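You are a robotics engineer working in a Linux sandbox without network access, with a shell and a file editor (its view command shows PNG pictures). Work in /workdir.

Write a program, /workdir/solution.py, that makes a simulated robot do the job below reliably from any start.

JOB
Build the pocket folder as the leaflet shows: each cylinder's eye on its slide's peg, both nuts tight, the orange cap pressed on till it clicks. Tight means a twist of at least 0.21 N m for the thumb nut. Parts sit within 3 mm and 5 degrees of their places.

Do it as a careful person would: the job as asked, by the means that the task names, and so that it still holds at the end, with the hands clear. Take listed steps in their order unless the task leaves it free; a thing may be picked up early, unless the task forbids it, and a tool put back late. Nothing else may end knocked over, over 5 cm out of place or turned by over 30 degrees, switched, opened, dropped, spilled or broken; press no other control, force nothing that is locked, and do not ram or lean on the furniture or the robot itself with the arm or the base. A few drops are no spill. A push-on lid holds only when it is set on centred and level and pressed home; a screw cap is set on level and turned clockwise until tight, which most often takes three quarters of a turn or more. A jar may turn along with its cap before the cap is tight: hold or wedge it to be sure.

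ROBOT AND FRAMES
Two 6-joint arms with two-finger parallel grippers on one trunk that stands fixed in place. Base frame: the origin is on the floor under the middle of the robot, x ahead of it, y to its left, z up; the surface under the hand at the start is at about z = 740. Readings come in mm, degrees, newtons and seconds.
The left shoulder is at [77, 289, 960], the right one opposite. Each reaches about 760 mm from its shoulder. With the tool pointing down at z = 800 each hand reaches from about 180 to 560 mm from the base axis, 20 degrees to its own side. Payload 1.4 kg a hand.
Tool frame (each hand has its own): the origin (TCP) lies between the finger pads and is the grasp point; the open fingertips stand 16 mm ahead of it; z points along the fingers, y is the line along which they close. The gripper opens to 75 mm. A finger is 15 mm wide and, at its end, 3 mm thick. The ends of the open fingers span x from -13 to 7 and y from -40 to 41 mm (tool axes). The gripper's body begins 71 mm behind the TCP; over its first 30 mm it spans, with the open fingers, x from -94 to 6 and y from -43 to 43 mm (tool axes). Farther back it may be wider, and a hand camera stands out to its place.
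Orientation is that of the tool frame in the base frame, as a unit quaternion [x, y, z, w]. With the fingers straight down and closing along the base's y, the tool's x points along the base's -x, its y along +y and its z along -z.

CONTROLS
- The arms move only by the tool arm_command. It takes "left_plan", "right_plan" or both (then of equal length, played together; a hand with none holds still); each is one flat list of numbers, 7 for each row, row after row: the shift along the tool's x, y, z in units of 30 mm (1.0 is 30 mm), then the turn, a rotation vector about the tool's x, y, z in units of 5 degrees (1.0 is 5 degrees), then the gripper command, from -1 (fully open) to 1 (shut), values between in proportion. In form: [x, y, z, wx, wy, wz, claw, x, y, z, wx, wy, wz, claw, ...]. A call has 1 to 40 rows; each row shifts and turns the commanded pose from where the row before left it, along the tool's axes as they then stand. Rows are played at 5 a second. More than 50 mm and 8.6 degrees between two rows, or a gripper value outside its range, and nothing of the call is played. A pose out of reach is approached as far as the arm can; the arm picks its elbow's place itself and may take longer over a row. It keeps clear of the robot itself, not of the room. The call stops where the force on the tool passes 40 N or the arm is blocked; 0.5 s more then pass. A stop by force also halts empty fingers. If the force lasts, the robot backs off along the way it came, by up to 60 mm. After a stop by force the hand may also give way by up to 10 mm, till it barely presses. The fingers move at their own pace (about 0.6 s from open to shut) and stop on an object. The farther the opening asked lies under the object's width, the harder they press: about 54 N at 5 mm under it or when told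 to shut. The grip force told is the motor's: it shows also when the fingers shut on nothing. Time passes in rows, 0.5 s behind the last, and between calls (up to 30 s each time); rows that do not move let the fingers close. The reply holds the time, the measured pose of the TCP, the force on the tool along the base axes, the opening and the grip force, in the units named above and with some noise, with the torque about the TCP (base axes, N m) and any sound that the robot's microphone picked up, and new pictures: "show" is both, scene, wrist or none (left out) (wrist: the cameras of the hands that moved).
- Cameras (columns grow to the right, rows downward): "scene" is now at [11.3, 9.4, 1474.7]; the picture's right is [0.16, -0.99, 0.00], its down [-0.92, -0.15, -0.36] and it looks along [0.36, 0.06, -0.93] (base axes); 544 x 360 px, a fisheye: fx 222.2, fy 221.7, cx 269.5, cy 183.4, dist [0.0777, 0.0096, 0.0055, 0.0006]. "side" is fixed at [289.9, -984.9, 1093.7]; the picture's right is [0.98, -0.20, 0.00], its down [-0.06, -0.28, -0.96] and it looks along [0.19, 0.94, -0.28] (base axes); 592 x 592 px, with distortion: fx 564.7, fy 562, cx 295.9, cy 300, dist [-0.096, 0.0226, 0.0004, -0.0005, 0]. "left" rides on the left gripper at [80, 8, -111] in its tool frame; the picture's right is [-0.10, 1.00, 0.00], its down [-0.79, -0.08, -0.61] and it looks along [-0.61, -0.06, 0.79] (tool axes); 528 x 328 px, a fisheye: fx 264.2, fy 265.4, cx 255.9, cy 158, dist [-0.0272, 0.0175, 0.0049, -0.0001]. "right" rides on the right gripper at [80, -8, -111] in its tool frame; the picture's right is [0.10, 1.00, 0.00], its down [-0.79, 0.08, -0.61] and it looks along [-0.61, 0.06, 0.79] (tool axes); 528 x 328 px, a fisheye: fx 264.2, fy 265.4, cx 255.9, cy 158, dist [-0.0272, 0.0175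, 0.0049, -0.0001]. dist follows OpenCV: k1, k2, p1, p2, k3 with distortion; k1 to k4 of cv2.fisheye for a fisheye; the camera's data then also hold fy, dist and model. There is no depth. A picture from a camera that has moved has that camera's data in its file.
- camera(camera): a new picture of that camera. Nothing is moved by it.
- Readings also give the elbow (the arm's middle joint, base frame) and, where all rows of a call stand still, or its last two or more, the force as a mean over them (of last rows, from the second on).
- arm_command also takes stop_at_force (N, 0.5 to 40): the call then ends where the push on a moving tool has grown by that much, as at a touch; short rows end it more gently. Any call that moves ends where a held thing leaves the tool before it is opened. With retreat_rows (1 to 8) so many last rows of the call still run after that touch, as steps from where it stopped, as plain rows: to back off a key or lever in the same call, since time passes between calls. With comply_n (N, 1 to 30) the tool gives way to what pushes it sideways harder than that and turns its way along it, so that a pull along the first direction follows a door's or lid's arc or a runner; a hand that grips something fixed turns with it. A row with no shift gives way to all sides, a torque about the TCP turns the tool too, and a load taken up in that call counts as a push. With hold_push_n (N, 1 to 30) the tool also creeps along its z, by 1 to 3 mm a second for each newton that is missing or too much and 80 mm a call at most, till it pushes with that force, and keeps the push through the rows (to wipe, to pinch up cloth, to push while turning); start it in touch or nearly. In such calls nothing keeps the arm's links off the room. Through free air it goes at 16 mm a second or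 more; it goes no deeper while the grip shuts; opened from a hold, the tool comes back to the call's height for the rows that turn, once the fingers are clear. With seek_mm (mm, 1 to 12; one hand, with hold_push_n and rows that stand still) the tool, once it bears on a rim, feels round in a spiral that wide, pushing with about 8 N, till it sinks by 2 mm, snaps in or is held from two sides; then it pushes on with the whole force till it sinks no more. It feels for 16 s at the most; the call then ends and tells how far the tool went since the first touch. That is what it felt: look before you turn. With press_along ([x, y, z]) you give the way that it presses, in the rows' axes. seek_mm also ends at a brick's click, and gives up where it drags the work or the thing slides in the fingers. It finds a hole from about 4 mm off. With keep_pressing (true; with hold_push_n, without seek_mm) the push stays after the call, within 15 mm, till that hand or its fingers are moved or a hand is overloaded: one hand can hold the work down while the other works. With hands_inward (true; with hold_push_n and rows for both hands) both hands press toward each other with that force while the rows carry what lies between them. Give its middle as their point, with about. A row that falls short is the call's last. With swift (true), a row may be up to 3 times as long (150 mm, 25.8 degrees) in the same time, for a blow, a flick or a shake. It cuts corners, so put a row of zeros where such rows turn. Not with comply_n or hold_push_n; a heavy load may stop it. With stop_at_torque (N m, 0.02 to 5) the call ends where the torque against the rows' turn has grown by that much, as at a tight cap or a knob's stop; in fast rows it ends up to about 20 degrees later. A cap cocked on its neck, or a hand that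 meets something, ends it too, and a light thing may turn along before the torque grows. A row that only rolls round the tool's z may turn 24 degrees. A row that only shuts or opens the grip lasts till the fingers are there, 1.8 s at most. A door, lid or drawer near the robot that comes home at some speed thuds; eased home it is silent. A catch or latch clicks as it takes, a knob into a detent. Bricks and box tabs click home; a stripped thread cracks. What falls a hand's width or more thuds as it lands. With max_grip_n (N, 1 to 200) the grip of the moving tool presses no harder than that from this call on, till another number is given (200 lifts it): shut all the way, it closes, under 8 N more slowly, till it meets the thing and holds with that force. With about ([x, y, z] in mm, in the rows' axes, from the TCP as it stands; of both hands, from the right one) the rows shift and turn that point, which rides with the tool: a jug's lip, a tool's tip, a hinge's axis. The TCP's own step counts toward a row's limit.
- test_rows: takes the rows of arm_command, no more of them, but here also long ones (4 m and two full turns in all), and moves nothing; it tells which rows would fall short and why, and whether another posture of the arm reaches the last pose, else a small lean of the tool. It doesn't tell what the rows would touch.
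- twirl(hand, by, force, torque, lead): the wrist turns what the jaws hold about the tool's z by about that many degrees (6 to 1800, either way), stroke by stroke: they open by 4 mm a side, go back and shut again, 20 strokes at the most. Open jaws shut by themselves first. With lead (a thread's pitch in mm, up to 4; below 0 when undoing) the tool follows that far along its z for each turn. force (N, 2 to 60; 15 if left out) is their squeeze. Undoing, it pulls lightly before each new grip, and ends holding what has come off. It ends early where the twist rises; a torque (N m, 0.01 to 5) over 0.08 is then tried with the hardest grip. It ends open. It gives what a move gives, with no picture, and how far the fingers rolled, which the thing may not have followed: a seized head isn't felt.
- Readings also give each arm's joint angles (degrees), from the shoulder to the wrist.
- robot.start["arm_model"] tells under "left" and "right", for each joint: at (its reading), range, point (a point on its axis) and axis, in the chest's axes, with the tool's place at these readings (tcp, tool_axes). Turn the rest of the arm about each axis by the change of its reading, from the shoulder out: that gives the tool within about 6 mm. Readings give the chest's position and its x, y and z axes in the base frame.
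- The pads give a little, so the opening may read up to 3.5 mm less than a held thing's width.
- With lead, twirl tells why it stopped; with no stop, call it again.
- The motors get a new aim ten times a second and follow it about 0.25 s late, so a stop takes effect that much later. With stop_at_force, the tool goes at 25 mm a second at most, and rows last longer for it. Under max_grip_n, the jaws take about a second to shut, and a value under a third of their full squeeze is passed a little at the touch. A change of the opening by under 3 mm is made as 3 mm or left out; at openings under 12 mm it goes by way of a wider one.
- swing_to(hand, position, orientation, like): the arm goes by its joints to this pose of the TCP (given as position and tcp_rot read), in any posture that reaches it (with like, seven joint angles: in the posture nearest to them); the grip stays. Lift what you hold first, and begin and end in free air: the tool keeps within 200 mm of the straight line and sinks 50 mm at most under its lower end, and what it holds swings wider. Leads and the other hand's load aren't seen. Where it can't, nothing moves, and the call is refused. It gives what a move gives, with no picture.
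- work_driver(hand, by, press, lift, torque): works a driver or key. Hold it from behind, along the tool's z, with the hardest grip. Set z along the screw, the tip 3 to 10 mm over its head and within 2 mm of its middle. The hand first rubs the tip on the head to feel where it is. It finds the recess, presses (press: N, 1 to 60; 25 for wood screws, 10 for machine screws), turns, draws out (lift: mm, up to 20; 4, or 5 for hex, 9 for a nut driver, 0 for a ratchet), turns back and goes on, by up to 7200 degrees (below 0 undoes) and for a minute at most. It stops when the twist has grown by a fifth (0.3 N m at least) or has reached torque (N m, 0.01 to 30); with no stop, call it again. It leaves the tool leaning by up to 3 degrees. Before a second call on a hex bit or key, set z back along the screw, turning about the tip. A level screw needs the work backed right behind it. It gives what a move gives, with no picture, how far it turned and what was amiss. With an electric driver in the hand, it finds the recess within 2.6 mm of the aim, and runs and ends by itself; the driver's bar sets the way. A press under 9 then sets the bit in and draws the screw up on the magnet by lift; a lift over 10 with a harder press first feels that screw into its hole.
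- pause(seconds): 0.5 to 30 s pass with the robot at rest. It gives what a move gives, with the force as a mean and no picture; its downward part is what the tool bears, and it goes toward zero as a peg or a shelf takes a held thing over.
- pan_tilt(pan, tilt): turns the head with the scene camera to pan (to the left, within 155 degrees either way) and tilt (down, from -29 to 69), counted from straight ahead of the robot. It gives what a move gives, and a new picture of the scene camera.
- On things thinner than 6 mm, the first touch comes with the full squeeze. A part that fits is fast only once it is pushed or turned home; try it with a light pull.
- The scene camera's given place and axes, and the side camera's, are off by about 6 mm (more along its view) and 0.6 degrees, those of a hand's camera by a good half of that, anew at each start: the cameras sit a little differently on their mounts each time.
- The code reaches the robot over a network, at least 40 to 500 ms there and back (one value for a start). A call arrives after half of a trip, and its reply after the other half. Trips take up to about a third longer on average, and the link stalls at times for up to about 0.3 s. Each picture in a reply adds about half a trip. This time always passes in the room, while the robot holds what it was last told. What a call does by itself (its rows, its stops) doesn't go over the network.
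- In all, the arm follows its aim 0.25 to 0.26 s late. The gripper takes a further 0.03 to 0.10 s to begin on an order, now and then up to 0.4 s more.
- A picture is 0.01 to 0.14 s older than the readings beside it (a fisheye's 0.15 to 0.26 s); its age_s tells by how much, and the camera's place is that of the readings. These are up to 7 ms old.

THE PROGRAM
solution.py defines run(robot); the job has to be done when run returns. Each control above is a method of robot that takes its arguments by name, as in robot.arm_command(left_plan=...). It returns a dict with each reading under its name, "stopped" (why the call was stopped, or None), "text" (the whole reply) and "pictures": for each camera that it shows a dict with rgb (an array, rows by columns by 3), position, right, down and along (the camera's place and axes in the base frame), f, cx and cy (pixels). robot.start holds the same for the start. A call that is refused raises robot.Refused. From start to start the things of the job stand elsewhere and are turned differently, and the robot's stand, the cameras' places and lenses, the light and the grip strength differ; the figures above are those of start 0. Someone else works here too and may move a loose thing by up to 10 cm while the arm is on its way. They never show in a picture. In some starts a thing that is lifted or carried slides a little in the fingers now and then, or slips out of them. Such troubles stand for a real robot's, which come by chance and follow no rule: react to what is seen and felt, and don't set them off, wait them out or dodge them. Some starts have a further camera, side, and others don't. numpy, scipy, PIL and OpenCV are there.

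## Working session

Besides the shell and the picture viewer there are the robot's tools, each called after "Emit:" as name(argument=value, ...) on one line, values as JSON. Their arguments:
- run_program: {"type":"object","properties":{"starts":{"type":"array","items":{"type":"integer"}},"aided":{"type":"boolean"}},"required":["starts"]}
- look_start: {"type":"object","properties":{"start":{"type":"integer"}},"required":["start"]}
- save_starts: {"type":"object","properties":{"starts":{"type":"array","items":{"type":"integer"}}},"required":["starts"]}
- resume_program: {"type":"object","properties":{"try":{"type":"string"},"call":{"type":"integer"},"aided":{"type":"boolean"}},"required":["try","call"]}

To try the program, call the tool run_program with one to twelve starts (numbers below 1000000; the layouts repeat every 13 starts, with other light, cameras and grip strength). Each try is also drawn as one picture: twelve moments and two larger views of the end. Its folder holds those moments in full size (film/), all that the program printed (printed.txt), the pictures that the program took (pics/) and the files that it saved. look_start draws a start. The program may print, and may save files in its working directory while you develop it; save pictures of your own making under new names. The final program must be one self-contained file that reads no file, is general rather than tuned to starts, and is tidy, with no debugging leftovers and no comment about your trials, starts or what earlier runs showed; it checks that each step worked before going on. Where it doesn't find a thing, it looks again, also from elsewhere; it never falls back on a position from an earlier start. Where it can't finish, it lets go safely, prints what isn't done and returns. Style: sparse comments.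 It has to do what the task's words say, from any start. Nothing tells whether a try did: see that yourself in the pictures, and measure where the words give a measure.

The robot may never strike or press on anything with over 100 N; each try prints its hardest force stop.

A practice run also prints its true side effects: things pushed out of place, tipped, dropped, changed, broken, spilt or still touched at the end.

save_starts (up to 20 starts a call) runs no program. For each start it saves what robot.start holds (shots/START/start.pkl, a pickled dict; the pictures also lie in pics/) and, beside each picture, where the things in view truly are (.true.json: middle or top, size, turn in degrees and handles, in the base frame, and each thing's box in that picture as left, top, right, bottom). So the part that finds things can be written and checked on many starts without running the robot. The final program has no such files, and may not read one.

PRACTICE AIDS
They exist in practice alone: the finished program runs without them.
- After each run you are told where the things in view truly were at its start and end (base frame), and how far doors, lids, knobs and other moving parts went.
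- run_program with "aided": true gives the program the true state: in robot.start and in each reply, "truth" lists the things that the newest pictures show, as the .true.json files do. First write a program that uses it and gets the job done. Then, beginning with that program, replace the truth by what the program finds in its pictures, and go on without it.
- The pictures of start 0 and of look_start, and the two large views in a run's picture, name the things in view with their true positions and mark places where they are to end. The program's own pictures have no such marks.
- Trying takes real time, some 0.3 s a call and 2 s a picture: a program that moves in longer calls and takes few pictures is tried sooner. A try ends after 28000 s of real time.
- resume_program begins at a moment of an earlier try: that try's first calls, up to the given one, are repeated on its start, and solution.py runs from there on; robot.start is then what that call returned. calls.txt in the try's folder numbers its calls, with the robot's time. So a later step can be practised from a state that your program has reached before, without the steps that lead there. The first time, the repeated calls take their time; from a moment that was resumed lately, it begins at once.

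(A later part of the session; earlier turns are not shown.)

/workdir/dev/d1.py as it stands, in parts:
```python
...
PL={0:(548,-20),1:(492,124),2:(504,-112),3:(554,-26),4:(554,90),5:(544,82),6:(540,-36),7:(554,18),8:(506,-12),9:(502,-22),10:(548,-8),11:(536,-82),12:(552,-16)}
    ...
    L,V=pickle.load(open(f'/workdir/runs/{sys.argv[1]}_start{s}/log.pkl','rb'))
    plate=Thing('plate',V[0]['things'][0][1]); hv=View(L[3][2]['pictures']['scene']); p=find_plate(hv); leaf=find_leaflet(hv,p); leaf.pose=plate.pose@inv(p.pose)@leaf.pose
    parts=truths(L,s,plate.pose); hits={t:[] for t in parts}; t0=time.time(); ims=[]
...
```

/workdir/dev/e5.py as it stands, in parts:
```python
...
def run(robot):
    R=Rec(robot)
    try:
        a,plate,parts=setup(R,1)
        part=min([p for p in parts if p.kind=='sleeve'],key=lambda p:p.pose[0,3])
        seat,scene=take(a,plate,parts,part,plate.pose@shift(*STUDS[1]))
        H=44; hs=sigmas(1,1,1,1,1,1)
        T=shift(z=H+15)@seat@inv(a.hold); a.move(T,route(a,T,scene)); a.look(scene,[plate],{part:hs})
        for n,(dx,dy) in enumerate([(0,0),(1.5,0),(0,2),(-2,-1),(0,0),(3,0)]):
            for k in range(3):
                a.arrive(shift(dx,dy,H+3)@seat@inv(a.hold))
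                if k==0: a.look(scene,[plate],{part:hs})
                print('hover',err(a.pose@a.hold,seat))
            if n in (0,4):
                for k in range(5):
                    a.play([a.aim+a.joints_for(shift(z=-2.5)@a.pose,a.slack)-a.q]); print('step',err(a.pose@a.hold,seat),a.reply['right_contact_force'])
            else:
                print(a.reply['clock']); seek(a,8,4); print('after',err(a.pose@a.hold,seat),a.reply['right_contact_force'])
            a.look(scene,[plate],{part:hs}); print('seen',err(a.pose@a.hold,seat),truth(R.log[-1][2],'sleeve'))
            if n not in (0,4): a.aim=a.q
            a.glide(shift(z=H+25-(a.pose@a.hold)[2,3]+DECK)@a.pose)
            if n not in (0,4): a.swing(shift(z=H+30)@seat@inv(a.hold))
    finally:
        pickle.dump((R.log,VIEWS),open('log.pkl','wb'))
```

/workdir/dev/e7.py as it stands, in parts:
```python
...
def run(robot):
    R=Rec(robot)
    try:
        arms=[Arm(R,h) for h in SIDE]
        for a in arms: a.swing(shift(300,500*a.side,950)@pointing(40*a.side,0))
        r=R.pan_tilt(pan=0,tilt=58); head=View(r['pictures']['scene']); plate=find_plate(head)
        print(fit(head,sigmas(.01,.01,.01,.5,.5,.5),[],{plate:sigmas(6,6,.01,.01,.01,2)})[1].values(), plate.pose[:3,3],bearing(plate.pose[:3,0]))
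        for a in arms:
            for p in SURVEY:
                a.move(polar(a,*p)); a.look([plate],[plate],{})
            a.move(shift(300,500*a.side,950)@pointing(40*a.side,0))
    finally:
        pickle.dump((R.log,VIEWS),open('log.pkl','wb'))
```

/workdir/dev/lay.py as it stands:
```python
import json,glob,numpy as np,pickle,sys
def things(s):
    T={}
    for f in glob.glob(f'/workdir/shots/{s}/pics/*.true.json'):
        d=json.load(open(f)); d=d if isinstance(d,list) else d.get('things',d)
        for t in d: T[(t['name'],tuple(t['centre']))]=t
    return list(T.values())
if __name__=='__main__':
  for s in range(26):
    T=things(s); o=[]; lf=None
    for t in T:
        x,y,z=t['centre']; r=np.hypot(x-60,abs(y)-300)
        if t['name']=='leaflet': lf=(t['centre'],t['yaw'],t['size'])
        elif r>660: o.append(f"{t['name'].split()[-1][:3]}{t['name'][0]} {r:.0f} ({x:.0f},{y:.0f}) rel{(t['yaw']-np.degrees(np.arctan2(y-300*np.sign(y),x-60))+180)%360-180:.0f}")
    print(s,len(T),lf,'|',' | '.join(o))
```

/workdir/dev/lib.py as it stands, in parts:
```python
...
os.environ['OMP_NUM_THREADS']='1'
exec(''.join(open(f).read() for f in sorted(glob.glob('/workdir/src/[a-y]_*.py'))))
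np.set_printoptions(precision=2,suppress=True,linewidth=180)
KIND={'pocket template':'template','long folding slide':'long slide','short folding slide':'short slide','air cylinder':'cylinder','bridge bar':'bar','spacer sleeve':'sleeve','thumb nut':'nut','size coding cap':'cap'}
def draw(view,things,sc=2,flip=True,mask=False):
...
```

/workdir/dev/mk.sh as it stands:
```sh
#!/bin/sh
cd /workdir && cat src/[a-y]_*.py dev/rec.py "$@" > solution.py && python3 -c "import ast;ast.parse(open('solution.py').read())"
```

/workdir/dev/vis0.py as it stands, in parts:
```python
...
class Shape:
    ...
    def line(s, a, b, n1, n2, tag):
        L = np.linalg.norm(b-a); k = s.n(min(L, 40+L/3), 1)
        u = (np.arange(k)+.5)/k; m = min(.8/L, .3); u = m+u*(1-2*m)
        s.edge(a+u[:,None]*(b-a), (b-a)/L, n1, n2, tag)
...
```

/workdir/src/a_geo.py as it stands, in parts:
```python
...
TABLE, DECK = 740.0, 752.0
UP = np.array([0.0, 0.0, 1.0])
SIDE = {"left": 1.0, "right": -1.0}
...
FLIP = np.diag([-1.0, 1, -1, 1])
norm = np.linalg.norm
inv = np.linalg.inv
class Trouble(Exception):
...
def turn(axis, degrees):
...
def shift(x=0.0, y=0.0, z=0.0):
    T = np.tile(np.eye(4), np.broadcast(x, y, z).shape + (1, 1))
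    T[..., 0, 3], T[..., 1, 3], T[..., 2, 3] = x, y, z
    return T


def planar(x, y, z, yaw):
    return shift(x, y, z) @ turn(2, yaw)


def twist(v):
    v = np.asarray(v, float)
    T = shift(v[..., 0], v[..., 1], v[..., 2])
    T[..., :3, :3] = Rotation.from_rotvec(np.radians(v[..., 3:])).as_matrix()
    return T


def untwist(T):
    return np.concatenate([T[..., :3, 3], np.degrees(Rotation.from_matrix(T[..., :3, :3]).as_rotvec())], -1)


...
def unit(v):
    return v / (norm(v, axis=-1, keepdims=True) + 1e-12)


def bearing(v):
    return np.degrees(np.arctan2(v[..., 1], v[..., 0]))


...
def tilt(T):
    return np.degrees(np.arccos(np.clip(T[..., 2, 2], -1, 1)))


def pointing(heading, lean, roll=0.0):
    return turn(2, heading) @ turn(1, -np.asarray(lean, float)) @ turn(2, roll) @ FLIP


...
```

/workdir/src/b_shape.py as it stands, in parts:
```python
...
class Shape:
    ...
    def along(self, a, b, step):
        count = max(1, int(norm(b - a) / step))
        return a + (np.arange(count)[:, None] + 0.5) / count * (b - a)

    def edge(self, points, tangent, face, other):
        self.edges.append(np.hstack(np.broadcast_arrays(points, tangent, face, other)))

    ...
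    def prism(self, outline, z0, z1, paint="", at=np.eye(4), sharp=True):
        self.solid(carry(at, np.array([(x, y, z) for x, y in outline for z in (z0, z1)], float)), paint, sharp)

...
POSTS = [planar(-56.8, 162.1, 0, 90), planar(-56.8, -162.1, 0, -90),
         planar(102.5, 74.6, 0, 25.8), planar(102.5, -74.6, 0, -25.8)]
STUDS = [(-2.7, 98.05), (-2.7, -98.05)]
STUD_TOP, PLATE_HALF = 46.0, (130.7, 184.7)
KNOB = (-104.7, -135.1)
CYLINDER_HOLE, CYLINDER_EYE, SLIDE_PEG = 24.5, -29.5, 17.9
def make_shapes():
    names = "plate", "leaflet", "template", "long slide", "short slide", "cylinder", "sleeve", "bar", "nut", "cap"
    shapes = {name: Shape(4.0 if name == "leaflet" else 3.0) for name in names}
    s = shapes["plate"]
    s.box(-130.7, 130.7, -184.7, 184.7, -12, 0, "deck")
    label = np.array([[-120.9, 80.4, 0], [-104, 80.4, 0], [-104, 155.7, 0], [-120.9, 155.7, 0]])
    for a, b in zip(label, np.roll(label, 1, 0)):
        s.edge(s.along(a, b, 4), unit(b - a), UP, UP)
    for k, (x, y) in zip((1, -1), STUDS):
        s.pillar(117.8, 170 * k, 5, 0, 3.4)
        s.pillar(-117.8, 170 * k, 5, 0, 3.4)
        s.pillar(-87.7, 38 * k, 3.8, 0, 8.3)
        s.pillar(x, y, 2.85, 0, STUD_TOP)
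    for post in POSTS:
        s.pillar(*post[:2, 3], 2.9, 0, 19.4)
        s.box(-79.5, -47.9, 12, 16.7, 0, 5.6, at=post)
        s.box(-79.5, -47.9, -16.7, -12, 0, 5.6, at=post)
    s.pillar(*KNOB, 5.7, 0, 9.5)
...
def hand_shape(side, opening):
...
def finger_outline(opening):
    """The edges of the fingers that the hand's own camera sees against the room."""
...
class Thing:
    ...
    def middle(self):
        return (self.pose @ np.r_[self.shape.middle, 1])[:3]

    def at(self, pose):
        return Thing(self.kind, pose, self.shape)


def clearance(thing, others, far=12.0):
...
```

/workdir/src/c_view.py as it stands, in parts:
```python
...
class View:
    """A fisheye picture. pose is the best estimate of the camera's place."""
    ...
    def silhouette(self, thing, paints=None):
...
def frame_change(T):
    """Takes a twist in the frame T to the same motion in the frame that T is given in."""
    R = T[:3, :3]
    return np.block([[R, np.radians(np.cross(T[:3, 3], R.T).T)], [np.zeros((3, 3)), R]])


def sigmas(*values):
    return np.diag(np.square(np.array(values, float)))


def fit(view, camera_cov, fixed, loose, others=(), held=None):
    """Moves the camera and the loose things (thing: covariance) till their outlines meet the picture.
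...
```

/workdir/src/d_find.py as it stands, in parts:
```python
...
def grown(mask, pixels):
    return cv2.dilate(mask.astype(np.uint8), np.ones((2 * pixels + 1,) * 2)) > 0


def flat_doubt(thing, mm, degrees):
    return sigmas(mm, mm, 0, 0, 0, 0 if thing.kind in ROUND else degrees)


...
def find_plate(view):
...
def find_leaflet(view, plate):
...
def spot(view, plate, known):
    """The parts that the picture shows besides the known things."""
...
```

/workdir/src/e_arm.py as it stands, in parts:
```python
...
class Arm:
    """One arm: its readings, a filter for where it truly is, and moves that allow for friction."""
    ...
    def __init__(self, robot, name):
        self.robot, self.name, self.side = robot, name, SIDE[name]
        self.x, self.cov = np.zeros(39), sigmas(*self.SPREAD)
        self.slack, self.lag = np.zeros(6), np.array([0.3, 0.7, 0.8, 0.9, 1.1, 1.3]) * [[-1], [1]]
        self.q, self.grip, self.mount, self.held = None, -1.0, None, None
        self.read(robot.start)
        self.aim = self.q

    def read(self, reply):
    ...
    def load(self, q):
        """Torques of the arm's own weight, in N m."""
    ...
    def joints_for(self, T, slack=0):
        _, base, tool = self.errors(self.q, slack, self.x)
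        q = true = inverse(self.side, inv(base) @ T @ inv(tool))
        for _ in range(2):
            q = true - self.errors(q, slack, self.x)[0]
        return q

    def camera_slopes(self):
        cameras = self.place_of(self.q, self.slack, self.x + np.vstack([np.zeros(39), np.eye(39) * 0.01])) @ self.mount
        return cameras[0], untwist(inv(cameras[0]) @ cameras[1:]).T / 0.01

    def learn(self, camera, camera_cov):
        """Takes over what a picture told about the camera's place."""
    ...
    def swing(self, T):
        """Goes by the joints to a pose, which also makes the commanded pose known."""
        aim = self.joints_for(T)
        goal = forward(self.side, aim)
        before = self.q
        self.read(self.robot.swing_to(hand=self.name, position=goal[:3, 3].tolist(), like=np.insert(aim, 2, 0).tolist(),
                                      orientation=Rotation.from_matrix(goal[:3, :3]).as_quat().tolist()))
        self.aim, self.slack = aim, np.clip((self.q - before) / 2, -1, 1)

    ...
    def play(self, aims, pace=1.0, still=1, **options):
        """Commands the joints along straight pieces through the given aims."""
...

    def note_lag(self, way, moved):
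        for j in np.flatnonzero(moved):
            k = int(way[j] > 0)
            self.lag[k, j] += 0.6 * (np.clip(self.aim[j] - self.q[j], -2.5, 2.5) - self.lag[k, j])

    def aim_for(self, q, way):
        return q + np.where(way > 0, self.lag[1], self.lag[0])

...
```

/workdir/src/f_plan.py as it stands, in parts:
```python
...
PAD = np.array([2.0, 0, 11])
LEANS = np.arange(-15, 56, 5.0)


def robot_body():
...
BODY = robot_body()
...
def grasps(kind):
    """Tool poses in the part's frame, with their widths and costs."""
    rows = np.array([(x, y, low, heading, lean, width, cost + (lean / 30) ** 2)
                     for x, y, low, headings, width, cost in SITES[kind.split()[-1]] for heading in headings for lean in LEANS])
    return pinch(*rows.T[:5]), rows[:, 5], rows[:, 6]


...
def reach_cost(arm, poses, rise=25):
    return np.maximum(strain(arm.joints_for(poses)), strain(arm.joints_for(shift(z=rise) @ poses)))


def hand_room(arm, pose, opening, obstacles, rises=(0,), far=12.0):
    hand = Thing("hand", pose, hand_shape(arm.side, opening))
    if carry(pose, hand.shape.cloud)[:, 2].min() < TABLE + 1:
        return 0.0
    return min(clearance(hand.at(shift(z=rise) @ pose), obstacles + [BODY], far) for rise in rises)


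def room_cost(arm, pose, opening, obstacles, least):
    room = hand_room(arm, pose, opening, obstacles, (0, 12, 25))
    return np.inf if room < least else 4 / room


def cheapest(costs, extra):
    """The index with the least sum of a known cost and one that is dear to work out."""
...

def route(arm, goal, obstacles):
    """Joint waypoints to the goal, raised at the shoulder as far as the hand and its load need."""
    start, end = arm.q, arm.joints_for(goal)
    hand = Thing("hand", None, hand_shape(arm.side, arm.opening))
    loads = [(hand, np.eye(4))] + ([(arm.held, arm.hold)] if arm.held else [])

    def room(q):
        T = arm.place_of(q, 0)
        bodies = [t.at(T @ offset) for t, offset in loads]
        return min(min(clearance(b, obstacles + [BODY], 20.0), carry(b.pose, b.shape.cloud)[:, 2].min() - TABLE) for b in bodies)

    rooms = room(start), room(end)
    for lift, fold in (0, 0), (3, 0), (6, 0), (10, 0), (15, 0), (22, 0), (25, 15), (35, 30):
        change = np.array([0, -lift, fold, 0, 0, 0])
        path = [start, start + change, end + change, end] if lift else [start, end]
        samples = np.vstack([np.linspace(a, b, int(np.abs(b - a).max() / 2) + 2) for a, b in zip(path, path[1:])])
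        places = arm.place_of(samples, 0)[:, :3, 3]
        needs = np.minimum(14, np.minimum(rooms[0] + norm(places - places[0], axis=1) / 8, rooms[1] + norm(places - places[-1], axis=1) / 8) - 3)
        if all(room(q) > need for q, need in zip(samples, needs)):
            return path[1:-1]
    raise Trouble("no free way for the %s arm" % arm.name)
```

```bash
cd /workdir && python3 - <<'E'
p='/workdir/src/b_shape.py'; s=open(p).read()
s=s.replace("""        s.edge(s.along(a, b, 4), unit(b - a), UP, UP)
""","""        s.edge(s.along(a, b, 4), unit(b - a), UP, UP)
    s.prism(label[:, :2], -1, 0, sharp=False)
""")
open(p,'w').write(s)
p='/workdir/src/e_arm.py'; s=open(p).read()
i=s.index('    def note_lag(')
s=s[:i]+'''    def aim_for(self, T, way):
        return self.joints_for(T, way) + np.where(way > 0, self.lag[1], self.lag[0])

    def move(self, T, via=(), pace=1.0):
        """Goes to a pose in straight lines of the joints."""
        change = self.joints_for(T) - (via[-1] if len(via) else self.q)
        way = np.where(np.abs(change) > 0.2, np.sign(change), np.sign(self.aim - self.q))
        self.play(list(via) + [self.aim_for(T, way)], pace, 2)

    def glide(self, T, pace=0.4, **options):
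        """Goes to a pose with the tool in a straight line."""
        start = self.pose
        count = int(norm(T[:3, 3] - start[:3, 3]) / 10) + 1
        poses = start @ twist(untwist(inv(start) @ T) * np.arange(1, count + 1)[:, None] / count)
        path = np.vstack([self.q, self.joints_for(poses, self.slack)])
        lags = np.where(np.diff(path, axis=0) > 0, self.lag[1], self.lag[0])
        moving = np.abs(path[1:] - self.q) > 0.25
        self.play(path[1:] + np.where(moving, lags, self.aim - self.q), pace, **options)

    def lowering(self, T):
        """Each joint's change for a millimetre downward."""
        return (self.joints_for(shift(z=-5) @ T) - self.joints_for(shift(z=5) @ T)) / 10

    def arrive(self, T, depth=0.0):
        """Backs every joint off and comes down on the pose, so that friction and backlash repeat; then goes on by depth."""
        down = self.lowering(T)
        way = np.where(np.abs(down) > 0.01, np.sign(down), 1.0)
        aim = self.aim_for(T, way)
        back = way * np.maximum(22 * np.abs(down), self.BACK_OFF)
        path = [aim - back, aim - back, aim - 0.35 * back - 5 * down, aim - 7 * down, aim - 2 * down, aim]
        self.play(path + [aim + down * d for d in np.linspace(0, depth, int(np.ceil(depth / 5)) + 1)[1:]])
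        if not depth:
            rest = np.clip(self.aim - self.q, -2.5, 2.5)
            self.lag[(way > 0).astype(int), range(6)] += 0.6 * (rest - self.lag[(way > 0).astype(int), range(6)])

    def sink(self, depth):
        """Lowers the commanded pose, turning no joint round."""
        steps = np.linspace(0, depth, int(abs(depth) / 5) + 2)[1:]
        self.play(self.aim + self.joints_for(shift(z=-steps) @ self.pose, self.slack) - self.q)

    def relax(self):
        self.play([self.q + self.lag.mean(0)])

    def rise(self, height):
        self.glide(shift(z=height) @ self.pose)

    def open(self, opening):
        self.grip = float(np.clip(1 - opening / 37.5, -1, 1))
        self.play([self.aim], still=1)

    def shut(self, force=200):
        self.grip = 1.0
        self.play([self.aim], still=2, max_grip_n=force)

    def picture(self):
        """A picture with the hand masked out, and the doubt about the camera's place."""
        view = View(self.robot.camera(camera=self.name)["pictures"][self.name])
        if self.mount is None:
            fingers = Thing("fingers", self.reading, finger_outline(self.opening))
            fit(view, sigmas(2, 2, 4.5, 0.3, 0.3, 0.3), [fingers], {})
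            self.mount = inv(self.reading) @ view.pose
        view.pose, H = self.camera_slopes()
        hand = Thing("hand", self.pose, hand_shape(self.side, self.opening + 1))
        view.free &= ~grown(view.silhouette(hand, ("finger", "body")), 2)
        return view, H @ self.cov @ H.T

    def slip_doubt(self, scale):
        """How far the held thing may have moved between the pads, in its own frame."""
        change = frame_change(inv(self.hold) @ shift(*PAD))
        return change @ sigmas(scale, 0.4, scale, 0.6, 1.5 * scale, 0.6) @ change.T


'''
s=s.replace("self.q, self.grip, self.mount, self.held = None, -1.0, None, None","self.q, self.grip, self.mount, self.held, self.synced = None, -1.0, None, None, False")
s=s.replace("self.aim, self.slack = aim, np.clip((self.q - before) / 2, -1, 1)","self.aim, self.slack, self.synced = aim, np.clip((self.q - before) / 2, -1, 1), True")
s=s.replace("""                self.aim = self.q
                raise""","""                self.aim, self.synced = self.q, False
                raise""")
open(p,'w').write(s)
p='/workdir/src/f_plan.py'; s=open(p).read()
s=s.replace("needs = np.minimum(14,","needs = np.minimum(19,")
open(p,'w').write(s)
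E
cat > src/g_job.py <<'E'
# ---------------------------------------------------------------- the job

# The leaflet's steps: kind, seats on the plate, and the height over the seat at which the part meets its pin.
STEPS = [
    ("template", [planar(-41.7, 0, 0, -90)], 8.3),
    ("long slide", [post @ shift(CYLINDER_EYE - CYLINDER_HOLE - SLIDE_PEG) for post in POSTS[:2]], 5.6),
    ("short slide", [post @ shift(CYLINDER_EYE - CYLINDER_HOLE - SLIDE_PEG) for post in POSTS[2:]], 5.6),
    ("cylinder", [post @ shift(-CYLINDER_HOLE) for post in POSTS], 19.4),
    ("sleeve", [shift(x, y) for x, y in STUDS], STUD_TOP),
    ("bar", [planar(STUDS[0][0], 0, 21.4, 90)], STUD_TOP - 21.4),
    ("nut", [shift(x, y, 30.8) for x, y in STUDS], STUD_TOP - 30.8),
    ("cap", [shift(*KNOB)], 9.5),
]
# Views over the table: azimuth and distance from the shoulder, height, lean, roll.
SURVEY = [(-30, 400, 900, 0, 0), (-45, 430, 880, 10, 40), (-12, 450, 880, 10, -35), (-45, 220, 950, -5, 0),
          (25, 220, 950, -5, 0), (0, 430, 890, 5, 0), (30, 430, 890, 5, 0)]


def polar(arm, azimuth, distance, z, lean, roll):
    return planar(60, 300 * arm.side, z, arm.side * azimuth) @ shift(distance) @ pointing(0, lean, arm.side * roll)


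def home(arm):
    return polar(arm, 40, 310, 950, 0, 0)


def variants(kind, pose):
    return pose @ turn(2, np.arange(0, 360, 10 if kind in ROUND else 180 if kind == "bar" else 360))


class Job:
    def __init__(self, robot):
        self.robot = robot
        self.arms = [Arm(robot, name) for name in SIDE]
        self.plate, self.leaflet, self.parts, self.busy = None, None, [], None

    def scene(self, but=None):
        return [t for t in [self.plate, self.leaflet] + self.parts if t and t is not but]

    def loose(self, kind=None):
        return [p for p in self.parts if p.seat is None and kind in (None, p.kind)]

    # ------------------------------------------------------------ seeing

    def look(self, arm, doubts=None):
        """Takes a picture, corrects the arm's place and the doubted things, and tells which of them showed."""
        view, camera_doubt = arm.picture()
        doubts = dict(doubts or {})
        if arm.held:
            arm.held.pose = arm.pose @ arm.hold
            doubts.setdefault(arm.held, arm.slip_doubt(1.5))
        guess, before = view.pose, {t: t.pose for t in doubts}
        view.support = {}
        for widen in 1, 1, 9:
            view.pose = guess
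            for thing, pose in before.items():
                thing.pose = pose
            cov, support = fit(view, camera_doubt * widen, [self.plate], doubts, self.scene(), arm.held)
            view.support.update(support)
            bad = [t for t, (share, weight) in support.items() if share < 0.5 and weight > (60 if t is self.plate else 0)]
            if not bad:
                break
            if self.plate not in bad:
                doubts = {t: doubt for t, doubt in doubts.items() if t not in bad}
        if self.plate not in bad:
            arm.learn(view.pose, cov[:6, :6])
        view.shown = [t for t in doubts if t not in bad and view.support[t][1] > 10 and self.plate not in bad]
        for thing, pose in before.items():
            if thing not in view.shown:
                thing.pose = arm.pose @ arm.hold if thing is arm.held else pose
        if arm.held:
            arm.hold = inv(arm.pose) @ arm.held.pose
        logview(self, arm, view, guess, before)  #D
        return view

    def scan(self, arm):
        """Brings the loose parts in view up to date: refines them, forgets those that are gone and adds new ones."""
        camera = View.pose_of(arm) if False else arm.pose @ arm.mount if arm.mount is not None else None
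        near = [p for p in self.loose() if p is not arm.held and camera is not None and in_field(camera, p)]
        view = self.look(arm, {p: flat_doubt(p, 6, 5) for p in near})
        sure = [p for p in view.shown if p.quality > 0.5 and view.support[p][0] > 0.65]
        for part in near:
            share, weight = view.support[part]
            if part not in sure and share < 0.65 and weight > 20 and view.share(part) > 0.6:
                part.quality *= 0.5 if share > 0.5 else 0
        known = [t for t in self.scene(self.plate) if t in sure or t not in self.loose() or t is arm.held]
        for new in spot(view, self.plate, known):
            rivals = [p for p in self.parts if clearance(new, [p], 3.0) < 1]
            if all(p.seat is None and p.quality < new.quality for p in rivals):
                dbg(' new', new.kind, new.middle, round(new.quality, 2), [(p.kind, round(p.quality, 2)) for p in rivals])  #D
                self.parts = [p for p in self.parts if p not in rivals] + [new]
        dbg(*[' gone %s %s' % (p.kind, p.middle) for p in self.loose() if p.quality <= 0.2])  #D
        self.parts = [p for p in self.parts if p.seat is not None or p.quality > 0.2]
        return view

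    def find_fixture(self):
        for arm in self.arms:
            arm.swing(home(arm))
        for pan, tilt_down in (0, 58), (0, 48), (20, 55), (-20, 55), (0, 66):
            view = View(self.robot.pan_tilt(pan=pan, tilt=tilt_down)["pictures"]["scene"])
            self.plate = find_plate(view)
            self.leaflet = self.plate and find_leaflet(view, self.plate)
            if self.leaflet:
                return
        if not self.plate:
            raise Trouble("the base plate was not found")

    def survey(self, arm, turn_by=0):
        for azimuth, *rest in SURVEY:
            self.go(arm, polar(arm, azimuth + turn_by, *rest), 75)
            self.scan(arm)

    # ------------------------------------------------------------ moving

    def go(self, arm, T, opening=None):
        """Takes the hand through free air to a pose, after sending the other arm home."""
        if self.busy not in (None, arm):
            self.go(self.busy, home(self.busy))
        self.busy = arm
        if not arm.synced:
            arm.swing(shift(z=15) @ arm.pose)
        via = route(arm, T, self.scene(arm.held), opening)
        if opening is not None and opening > arm.opening + 2:
            arm.move(T, via)
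            arm.open(opening)
        else:
            arm.grip = arm.grip if opening is None else 1 - opening / 37.5
            arm.move(T, via)

    def choices(self, part, poses, rise, gap, least):
        """For each arm, the cost of each grasp at each of the part's poses, and a test for room round the hand."""
        G, widths, costs = grasps(part.kind)
        scene, rooms = self.scene(part), {}

        def room(arm, pose, i):
            key = arm.name, (pose @ G[i]).round(2).tobytes()
            if key not in rooms:
                rooms[key] = room_cost(arm, pose @ G[i], widths[i] + gap, scene, least)
            return rooms[key]

        return np.array([costs / 2 + reach_cost(arm, poses[:, None] @ G, rise) for arm in self.arms]), lambda a, k, i: room(self.arms[a], poses[k], i)

    def plan(self, part, goals, rise):
        """Cost, arm, grasp and goal of the best carry to one of the goals, else to a free spot to grasp anew from."""
        picks, pick_room = self.choices(part, part.pose[None], 30, 14, 3)
        places, place_room = self.choices(part, goals, rise, 8, 1.5)
        change = np.array([0.0 if arm is self.busy else 0.3 for arm in self.arms])[:, None, None]
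        cost, best = cheapest(picks + places + change, lambda a, k, i: pick_room(a, 0, i) + place_room(a, k, i))
        if cost < 14:
            return cost, self.arms[best[0]], best[2], goals[best[1]], True
        options = [(cost, best and self.arms[best[0]], best and best[2], best and goals[best[1]], True)]
        G, widths, _ = grasps(part.kind)
        scene = self.scene(part)
        pick_cost, first = cheapest(picks, pick_room)
        place_cost, last = cheapest(places, place_room)
        if first and last:
            hands = [(self.arms[a], i) for a, _, i in (first, last)]
            costs = sum(reach_cost(arm, SPOTS @ G[i], 30) for arm, i in hands) + norm(SPOTS[:, :3, 3] - part.pose[:3, 3], axis=1) / 300

            def spot_room(k):
                if clearance(part.at(SPOTS[k]), scene + [BODY], 25.0) < 22:
                    return np.inf
                return sum(room_cost(arm, SPOTS[k] @ G[i], widths[i] + 14, scene, 6) for arm, i in hands)

            cost, best = cheapest(costs, spot_room)
            if best:
                options.append((pick_cost + place_cost + cost + 6, *hands[0], SPOTS[best], False))
        return min(options, key=lambda option: option[0])

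    def pick(self, arm, part, grasp, width):
        """Takes the part up; False if it is no longer where it was seen."""
        scene = self.scene(part)
        opening = next((width + gap for gap in (26, 20) if hand_room(arm, part.pose @ grasp, width + gap, scene) > 6), width + 14)
        self.go(arm, shift(z=45) @ part.pose @ grasp, opening)
        planned = part.pose
        if part not in self.scan(arm).shown or part not in self.parts or np.abs(untwist(inv(planned) @ part.pose)).max() > 14:
            return False
        if hand_room(arm, part.pose @ grasp, opening, self.scene(part), (0, 15)) < 1.5:
            return False
        arm.arrive(shift(z=22) @ part.pose @ grasp)
        for attempt in range(4):
            arm.arrive(shift(z=22) @ part.pose @ grasp, 22)
            if part not in self.look(arm, {part: flat_doubt(part, 2.5, 3)}).shown:
                arm.rise(45)
                return False
            miss = untwist(inv(part.pose @ grasp) @ arm.pose)
            height = (arm.pose - part.pose @ grasp)[2, 3]
            dbg(' down', miss, height)  #D
            if height > 2.5:
                arm.sink(height + 3)
            if np.abs(miss[:2]).max() < 3.5 + attempt:
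                break
            arm.rise(25)
            arm.arrive(shift(z=22) @ part.pose @ grasp)
        arm.shut()
        part.pose = shift(*arm.pose[:3, 1] * (inv(arm.pose) @ part.pose @ grasp)[1, 3] * [-1, -1, 0]) @ part.pose
        self.look(arm, {part: flat_doubt(part, 2, 2)})
        dbg(' shut', arm.opening, untwist(inv(part.pose @ grasp) @ arm.pose))  #D
        if abs(arm.opening - width + 1.5) > 3.5:
            arm.open(opening)
            arm.rise(45)
            return False
        arm.held, arm.hold, arm.width = part, inv(arm.pose) @ part.pose, width
        arm.rise(30)
        return True

    def check_hold(self, arm):
        """Finds the part between the fingers, where it may have slid."""
        if arm.opening > arm.width - 6:
            for scale in 1.5, 5, 10:
                if arm.held in self.look(arm, {arm.held: arm.slip_doubt(scale)}).shown:
                    return
        raise Trouble("the %s slipped in the fingers" % arm.held.kind)

    def release(self, arm):
        part = arm.held
        arm.relax()
        part.pose, arm.held = arm.pose @ arm.hold, None
        scene = self.scene(part)
        arm.open(next((arm.width + gap for gap in (22, 15) if hand_room(arm, arm.pose, arm.width + gap, scene, (0, 15)) > 3), arm.width + 9))
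        arm.rise(40)

    def put_down(self, arm, pose):
        part = arm.held
        self.go(arm, shift(z=35) @ pose @ inv(arm.hold))
        self.check_hold(arm)
        arm.arrive(shift(z=15) @ pose @ inv(arm.hold))
        arm.arrive(shift(z=15) @ pose @ inv(arm.hold), 23)
        self.release(arm)
        part.pose = planar(*part.pose[:2, 3], pose[2, 3], bearing(part.pose[:3, 0]))

    def insert(self, arm, seat, entry):
        """Lowers the held part over its pins, looking after each touch and aiming anew where it stands on them."""
        part = arm.held
        self.go(arm, shift(z=entry + 22) @ seat @ inv(arm.hold))
        self.check_hold(arm)
        arm.arrive(shift(z=entry + 10) @ seat @ inv(arm.hold))
        bias = np.zeros(6)
        for attempt in range(12):
            self.check_hold(arm)
            if part.kind in ROUND:
                seat = planar(*seat[:3, 3], bearing(part.pose[:3, 0]))
            dbg(' hover', untwist(inv(seat) @ part.pose))  #D
            arm.arrive(seat @ twist(bias) @ shift(z=entry + 4) @ inv(arm.hold), 13)
            last = entry + 3
            while True:
                self.check_hold(arm)
                miss = untwist(inv(seat) @ part.pose)
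                dbg(' touch', attempt, miss, arm.reply[arm.name + '_contact_force'])  #D
                if miss[2] < 1.2:
                    return
                if miss[2] > last - 1.5 or miss[2] > entry - 2:
                    break
                last = miss[2]
                arm.sink(min(miss[2] + 3, 25))
            bias -= 0.6 * miss * [1, 1, 0, 0.5, 0.5, 1]
            arm.rise(entry + 14 - miss[2])
        raise Trouble("the %s would not go on" % part.kind)

    def install(self, kind, seats, entry):
        """Puts one part of the kind on one of the seats, and returns that seat's number."""
        for attempt in range(12):
            plans = []
            for part in sorted(self.loose(kind), key=lambda p: -p.quality)[:len(seats)]:
                goals = np.vstack([variants(kind, self.plate.pose @ seat) for seat in seats])
                plans.append((part,) + self.plan(part, goals, entry + 30))
            part, cost, arm, index, goal, direct = min(plans, key=lambda plan: plan[1])
            G, widths, _ = grasps(kind)
            dbg('PLAN', kind, part.middle, cost, arm and arm.name, direct, arm and (tilt(G[index] @ FLIP), arm.joints_for(part.pose @ G[index]), arm.joints_for(goal @ G[index])))  #D
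            if np.isinf(cost):
                raise Trouble("the %s is out of reach" % kind)
            if not self.pick(arm, part, G[index], widths[index]):
                continue
            if not direct:
                self.put_down(arm, goal)
                continue
            checkpoint(self, 'held', kind=kind, goal=goal, entry=entry)  #D
            self.insert(arm, goal, entry)
            self.release(arm)
            part.seat = goal
            self.look(arm, {part: sigmas(1, 1, 1, 1, 1, 0 if kind in ROUND else 1)})
            dbg('SEATED', kind, untwist(inv(goal) @ part.pose))  #D
            return int(np.argmin([norm((self.plate.pose @ seat - goal)[:3, 3]) for seat in seats]))
        raise Trouble("the %s could not be taken" % kind)

    def build(self):
        self.find_fixture()
        for arm in self.arms[::-1]:
            self.survey(arm)
        self.todo = [(kind, list(seats), entry) for kind, seats, entry in STEPS]
        self.carry_on()

    def carry_on(self):
        for kind, seats, entry in self.todo:
            while seats:
                checkpoint(self, 'before', kind=kind)  #D
                del seats[self.install(kind, seats, entry)]


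E
python3 - <<'E'
p='/workdir/src/g_job.py'; s=open(p).read()
s=s.replace("""        camera = View.pose_of(arm) if False else arm.pose @ arm.mount if arm.mount is not None else None
        near = [p for p in self.loose() if p is not arm.held and camera is not None and in_field(camera, p)]
""","""        near = [p for p in self.loose() if p is not arm.held and arm.faces(p)]
""")
open(p,'w').write(s)
p='/workdir/src/e_arm.py'; s=open(p).read()
s=s.replace('''    def slip_doubt(''','''    def faces(self, thing):
        to = thing.middle - (self.pose @ [80, 0, -111, 1])[:3]
        return norm(to) < 480 and unit(to) @ self.pose[:3, :3] @ [-0.61, 0, 0.79] > 0.45

    def slip_doubt(''')
open(p,'w').write(s)
p='/workdir/src/f_plan.py'; s=open(p).read()
s=s.replace("def route(arm, goal, obstacles):","def route(arm, goal, obstacles, opening=None):").replace("hand_shape(arm.side, arm.opening))\n    loads","hand_shape(arm.side, max(arm.opening, opening or 0)))\n    loads")
s=s.replace("LEANS = np.arange(-15, 56, 5.0)\n","LEANS = np.arange(-15, 56, 5.0)\nSPOTS = np.array([planar(x, y, TABLE, yaw) for x in range(270, 600, 35) for y in range(-480, 481, 40) for yaw in range(0, 360, 20)])\n")
open(p,'w').write(s)
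E
cat > dev/rec.py <<'E'
import pickle, time, os, glob
np.set_printoptions(precision=2, suppress=True, linewidth=200)
class Rec:
    def __init__(s, robot, base=0): s.r=robot; s.start=robot.start; s.Refused=robot.Refused; s.log=[('start',{},robot.start)]; s.base=base; s.clock=0
    def __getattr__(s, n):
        if n.startswith('__'): raise AttributeError(n)
        def f(**k):
            r=getattr(s.r,n)(**k); s.log.append((n,k,r)); s.clock=r.get('clock',s.clock)
            extra=[l for l in r.get('text','').split('\n') if l and not l.startswith(('left_','right_','chest','head','clock','truth')) and n not in('camera','pan_tilt')]
            if r.get('stopped') or any(w in l for l in extra for w in ('sound','heard','click','thud')): print('  !!',s.base+len(s.log)-1,n,r.get('stopped'),[l[:200] for l in extra])
            return r
        return f
KIND={'pocket template':'template','long folding slide':'long slide','short folding slide':'short slide','air cylinder':'cylinder','bridge bar':'bar','spacer sleeve':'sleeve','thumb nut':'nut','size coding cap':'cap'}
VIEWS=[]; REC=[None]
def dbg(*a):
    if a: print(*a)
def logview(job,arm,v,guess,before):
    R=REC[0]
    VIEWS.append(dict(i=len(R.log)-1,h=arm.name,pose=v.pose,guess=guess,free=np.packbits(v.free),things=[(t.kind,t.pose,v.support.get(t)) for t in job.scene()]))
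    print(f'   look {len(VIEWS)-1} #{R.base+len(R.log)-1} {R.clock:.0f}s',arm.name[0],untwist(inv(guess)@v.pose).round(1),*[f'{t.kind[:3]}{"" if t in v.shown or t is job.plate else "?"}:{a:.2f}/{b:.0f}' for t,(a,b) in v.support.items() if b>0],
          *[untwist(inv(inv(guess)@b)@inv(v.pose)@t.pose).round(1) for t,b in before.items() if t is arm.held])
def checkpoint(job,name,**k):
    R=REC[0]; n=R.base+len(R.log)-1
    job.robot=None
    for a in job.arms: a.robot=None; a.reply={x:y for x,y in a.reply.items() if x!='pictures'}
    def th(t): return t and dict(vars(t),shape=None)
    things=job.scene()
    ref=lambda t: things.index(t) if t in things else None
    D=dict(things=[th(t) for t in things],job={x:y for x,y in vars(job).items() if x not in('arms','plate','leaflet','parts','busy')},busy=job.busy and job.busy.name,
           arms=[dict(vars(a),held=ref(a.held)) for a in job.arms],name=name,k=k,clock=R.clock)
    pickle.dump(D,open(f'cp_{n}.pkl','wb')); print(f'CHECKPOINT {n} {name} {k.get("kind")} {R.clock:.0f}s')
    job.robot=R
    for a in job.arms: a.robot=R
def restore(path,robot):
    D=pickle.load(open(path,'rb')); R=REC[0]=Rec(robot,int(path.split('_')[-1][:-4])); job=Job(R); things=[]
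    for d in D['things']:
        t=Thing(d['kind'],d['pose']); vars(t).update({x:y for x,y in d.items() if x!='shape'}); things.append(t)
    vars(job).update(D['job']); job.robot=R
    job.plate,job.leaflet,job.parts=things[0],things[1],things[2:]
    for a,d in zip(job.arms,D['arms']):
        vars(a).update(d); a.robot=R; a.held=None if d['held'] is None else things[d['held']]
    job.busy={a.name:a for a in job.arms}.get(D['busy'])
    return job,D['k']
def err(A,B): return np.r_[A[:3,3]-B[:3,3],untwist(A@inv(B))[3:]]
def truth(r,kind): return [(t['centre'],t['yaw'],t['tilt']) for t in r.get('truth',[]) if KIND.get(t['name'])==kind]
def save(): pickle.dump((REC[0].log,VIEWS),open('log.pkl','wb'))
E
cat > dev/full.py <<'E'
def run(robot):
    REC[0]=Rec(robot)
    try: Job(REC[0]).build()
    finally: save()
E
cd dev && sed -i "s#^exec(''.join#dbg=lambda *a: None\nexec(''.join#" lib.py && cat > p1.py <<'E'
from lib import *
import lay
from d1 import PL
LEAF={}
class Fake:
    def __init__(s): s.start=pickle.load(open('/workdir/shots/0/start.pkl','rb'))
def world(s):
    job=Job(Fake()); job.plate=Thing('plate',planar(*PL[s],DECK,0))
    if s==12: job.leaflet=Thing('leaflet',planar(720,0,TABLE,0))
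    else:
        L,V=pickle.load(open(f'/workdir/runs/013_start{s}/log.pkl','rb')); v=View(L[3][2]['pictures']['scene']); p=find_plate(v); job.leaflet=find_leaflet(v,p); job.leaflet.pose=job.plate.pose@inv(p.pose)@job.leaflet.pose
    job.parts=[Thing(KIND[t['name']],planar(*t['centre'][:2],TABLE,t['yaw'])) for t in lay.things(s) if t['name'] in KIND]
    return job
if __name__=='__main__':
 for s in map(int,sys.argv[1:]):
    job=world(s); t0=time.time(); out=[]
    for kind,seats,entry in STEPS:
        seats=list(seats)
        while seats:
            goals=np.vstack([variants(kind,job.plate.pose@seat) for seat in seats])
            plans=[(p,)+job.plan(p,goals,entry+30) for p in job.loose(kind)]
            if not plans: out.append('MISSING'); break
            part,cost,arm,i,goal,direct=min(plans,key=lambda p:p[1]); G=grasps(kind)[0]
            if np.isinf(cost):
                r=np.hypot(part.middle[0]-60,abs(part.middle[1])-300); out.append(f'[{kind[:3]} FAR {r:.0f}]'); d=unit(part.pose[:3,3]-[60,300*np.sign(part.middle[1]),TABLE]); part.pose=shift(*-d*50)@part.pose
                if r<500: seats.pop(); job.parts.remove(part)
                continue
            out.append(f'{kind[:3]}{"" if direct else "*"}{arm.name[0]}{tilt(G[i]@FLIP):.0f}:{cost:.0f}'); part.pose=goal; job.busy=arm
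            if direct: part.seat=goal; del seats[int(np.argmin([norm((job.plate.pose@seat-goal)[:3,3]) for seat in seats]))]
    print(s,f'{time.time()-t0:.0f}s',*out)
E
timeout 570 python3 p1.py 0 1 2 3 4 5 6 7 8 9 10 11 12
```

```text
0 25s teml20:2 lonl35:3 lon*l50:10 lonl5:1 shor30:5 sho*l25:9 shol35:2 cyll0:1 cylr5:1 cylr45:3 cyl*r25:11 cylr45:4 sler15:1 sler35:3 barr35:3 nutr15:1 nutr35:3 capr0:1
1 34s teml0:1 lonl0:2 lon*l55:10 lonl0:1 shol5:1 shol10:3 cyll0:1 cylr5:1 cyl*l5:8 cyll20:2 cyl*r10:9 cyll25:2 slel5:1 slel15:1 barr40:4 nutr45:3 nutr55:5 capr0:1
2 32s temr35:3 lonl10:1 lon*l0:8 lonr0:1 shol35:3 sho*l10:9 shor10:1 cylr5:1 cylr15:1 cylr20:2 cyl*r55:12 cylr30:3 sler5:1 sler15:1 barr0:2 nutr0:1 nutr25:2 capr10:1
3 24s teml20:2 lonr15:2 lon*l50:10 lonl10:1 shol35:2 sho*l0:9 shor30:2 cylr0:1 cylr40:3 cyl*r10:9 cylr45:3 [cyl FAR 600] [cyl FAR 550] cyl*r0:9 cylr50:4 sler15:1 [sle FAR 718] sler45:3 barr15:3 nutr15:1 nutr35:3 capr40:3
4 24s teml10:1 lonl5:1 lon*l35:10 lonr15:2 shol25:2 sho*l55:12 shol25:4 cyll0:1 cylr30:2 cyl*r0:9 cyll35:3 cyl*l0:9 cyll40:3 sler25:2 slel45:4 bar*r0:9 barl30:3 nutr25:2 [nut FAR 735] nutr55:5 capr25:2
5 33s teml5:1 lonl0:1 [lon FAR 718] lon*l55:12 lonl15:1 shol25:2 sho*l25:11 shor40:3 cylr5:1 cyll40:3 cyl*r40:10 cyll5:1 [cyl FAR 742] [cyl FAR 692] cyl*r50:12 cyll40:3 slel10:1 sler40:3 bar*r0:9 barl30:3 nutl10:1 nutl25:2 capr35:3
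6 34s teml20:2 lonl5:1 [lon FAR 728] lonl50:6 shol40:3 sho*l20:10 shor25:2 cylr0:1 cyll20:2 cyl*r10:10 cylr40:3 [cyl FAR 645] [cyl FAR 595] [cyl FAR 545] cyl*r0:9 cylr45:3 sler15:1 sler30:3 barr30:3 nutr15:1 nutl20:2 capr5:2
7 21s tem*l20:9 teml15:1 lonl5:1 lonl30:2 shol30:2 shor35:3 cyll0:1 cylr5:2 cyl*r25:10 cyll45:4 cyl*r40:11 cyll50:4 slel25:2 MISSING barr45:4 nutr20:2 nutr55:5 capr20:3
8 33s teml10:2 lonl25:2 lon*l20:9 lonr0:1 sho*l0:9 shor20:2 sho*l0:8 shol20:2 cylr0:1 cyll10:3 cyl*r0:8 cylr35:2 cyl*r50:12 cyll40:3 sler5:2 sler30:2 barr15:4 nutr5:1 nutr30:2 capr0:1
9 32s tem*l0:8 temr5:2 lonl0:1 lonl50:4 shol25:2 sho*l20:9 shor20:2 cylr0:1 cyll0:1 cyl*r0:8 cylr30:2 [cyl FAR 568] cyl*r5:9 cylr40:3 sler5:1 sler25:2 barr20:2 nutr0:1 nutr35:3 capr40:3
10 33s teml15:2 lonl5:1 lon*l45:11 lonr5:1 shol30:3 sho*l0:9 shor30:2 cylr0:1 cyll5:2 cyl*r0:9 cylr45:4 cyl*r30:11 cyll50:4 slel20:2 sler15:2 barr35:3 nutr15:1 [nut FAR 729] nutr50:4 [cap FAR 719] capr45:3
11 29s temr5:1 lonl10:1 lonl50:4 shol40:3 [sho FAR 718] sho*l45:11 shor20:2 cylr0:1 cyll5:1 cylr35:3 cylr40:3 sler5:1 sler25:2 barr20:2 nutr5:1 nutr30:2 capr5:1
12 24s temr15:2 lonl35:3 lon*l55:10 lonl5:1 shol35:2 [sho FAR 594] shol40:5 cyll0:1 cylr0:1 cylr45:4 cyl*r15:10 cylr50:4 sler20:2 [sle FAR 727] sler45:4 barr35:3 nutr15:1 nutr35:3 capr5:1
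```

```bash
cd /workdir && dev/mk.sh dev/full.py
```

```text
(no output)
```

Emit:
run_program(starts=[0], aided=true)

```text
start 0: the program crashed; ended at 289 s after 183 calls; force stops 1, the hardest at 50 N; side effects: pf slide3 is still touched; picture: runs/014_start0/film.png
truly, at the start (base frame, mm): pocket template middle [343.0, 268.0, 750.0], turned -33.0 degrees; long folding slide middle [743.0, 339.0, 752.0], turned 6.0 degrees; air cylinder middle [342.0, -87.0, 757.0], turned 45.0 degrees; long folding slide middle [549.0, 427.0, 752.0], turned -39.0 degrees; air cylinder middle [276.0, -184.0, 757.0], turned 155.0 degrees; short folding slide middle [641.0, 251.0, 752.0], turned 156.0 degrees; air cylinder middle [656.0, -282.0, 757.0], turned 174.0 degrees; short folding slide middle [345.0, 63.0, 752.0], turned 153.0 degrees; air cylinder middle [637.0, -361.0, 757.0], turned -17.0 degrees; bridge bar middle [552.0, -477.0, 745.0], turned 8.0 degrees; spacer sleeve middle [621.0, -221.0, 751.0], turned 31.0 degrees; spacer sleeve middle [412.0, -367.0, 751.0], turned 113.0 degrees; thumb nut middle [430.0, -244.0, 747.0], turned -54.0 degrees; thumb nut middle [555.0, -284.0, 747.0], turned 123.0 degrees; size coding cap middle [505.0, -344.0, 752.0], turned -51.0 degrees
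truly, at the end (base frame, mm): pocket template middle [506.0, -19.0, 762.0], turned -90.0 degrees; long folding slide middle [491.0, 70.0, 764.0], turned 90.0 degrees; air cylinder middle [342.0, -87.0, 757.0], turned 45.0 degrees; long folding slide middle [491.0, -111.0, 764.0], turned -90.0 degrees; air cylinder middle [276.0, -184.0, 757.0], turned 155.0 degrees; short folding slide middle [641.0, 251.0, 752.0], turned 156.0 degrees; air cylinder middle [656.0, -282.0, 757.0], turned 174.0 degrees; short folding slide middle [519.0, -103.0, 777.0], turned -29.0 degrees; air cylinder middle [637.0, -361.0, 757.0], turned -17.0 degrees; bridge bar middle [552.0, -477.0, 745.0], turned 8.0 degrees; spacer sleeve middle [621.0, -221.0, 751.0], turned 31.0 degrees; spacer sleeve middle [412.0, -367.0, 751.0], turned 113.0 degrees; thumb nut middle [430.0, -244.0, 747.0], turned -54.0 degrees; thumb nut middle [555.0, -284.0, 747.0], turned 123.0 degrees; size coding cap middle [505.0, -344.0, 752.0], turned -51.0 degrees; leaflet middle [827.0, -154.0, 873.0], turned -91.0 degrees
ouch 8 [-40.87 -70.85  14.42 -33.16   8.04   4.59] [-2.8, 10.0, 30.6]
   look 73 #178 280s r [ 1.5 -3.4  2.6  0.4 -0.1 -0.1] pla:0.87/308 sho:0.80/86 [ 0.5  0.  -0.2  0.2 -0.1  0.3]
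 hover [-42.25 -72.29  13.86 -30.31  11.25   3.69]
   look 74 #180 283s r [-4.8  5.4 -4.2 -0.3 -0.4  0.2] pla:0.84/298 sho:0.83/85 [ 1.1  0.1 -0.   0.3 -0.4  0. ]
 touch 9 [-40.36 -70.85  14.62 -32.07   6.49   3.49] [-8.8, 7.8, 35.4]
   look 75 #182 286s r [ 3.4  3.3  4.5 -0.7  0.2  1.1] pla:0.84/297 sho:0.84/85 [-0.1 -0.  -0.1  0.1  0.3  0.3]
 hover [-40.87 -72.32  12.43 -27.1   11.46   0.31]
  !! 183 arm_command stopped in row 8 (right hand): the force on the tool passed its limit at 50 N (the readings are from after the stop); the commanded pose is now the measured one ["right joints allow a turn about the tool's z of: [0.0, 0.0]", 'stops so far: 1, the hardest at 50 N', 'stopped in row 8 (right hand): the force on the tool passed its limit at 50 N (the readings are from after the stop); the commanded pose is now the measured one']
Traceback (most recent call last):
  File "solution.py", line 1283, in run
    try: Job(REC[0]).build()
         ~~~~~~~~~~~~~~~~~^^
  File "solution.py", line 1226, in build
    self.carry_on()
    ~~~~~~~~~~~~~^^
  File "solution.py", line 1232, in carry_on
    del seats[self.install(kind, seats, entry)]
              ~~~~~~~~~~~~^^^^^^^^^^^^^^^^^^^^
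  File "solution.py", line 1213, in install
    self.insert(arm, goal, entry)
    ~~~~~~~~~~~^^^^^^^^^^^^^^^^^^
  File "solution.py", line 1179, in insert
    arm.arrive(seat @ twist(bias) @ shift(z=entry + 4) @ inv(arm.hold), 13)
    ~~~~~~~~~~^^^^^^^^^^^^^^^^^^^^^^^^^^^^^^^^^^^^^^^^^^^^^^^^^^^^^^^^^^^^^
  File "solution.py", line 794, in arrive
    self.play(path + [aim + down * d for d in np.linspace(0, depth, int(np.ceil(depth / 5)) + 1)[1:]])
    ~~~~~~~~~^^^^^^^^^^^^^^^^^^^^^^^^^^^^^^^^^^^^^^^^^^^^^^^^^^^^^^^^^^^^^^^^^^^^^^^^^^^^^^^^^^^^^^^^^
  File "solution.py", line 761, in play
    raise Trouble("the %s arm fell short: %s" % (self.name, reply["stopped"] or "out of reach"))
<run_path>.Trouble: the right arm fell short: stopped in row 8 (right hand): the force on the tool passed its limit at 50 N (the readings are from after the stop); the commanded pose is now the measured one
```

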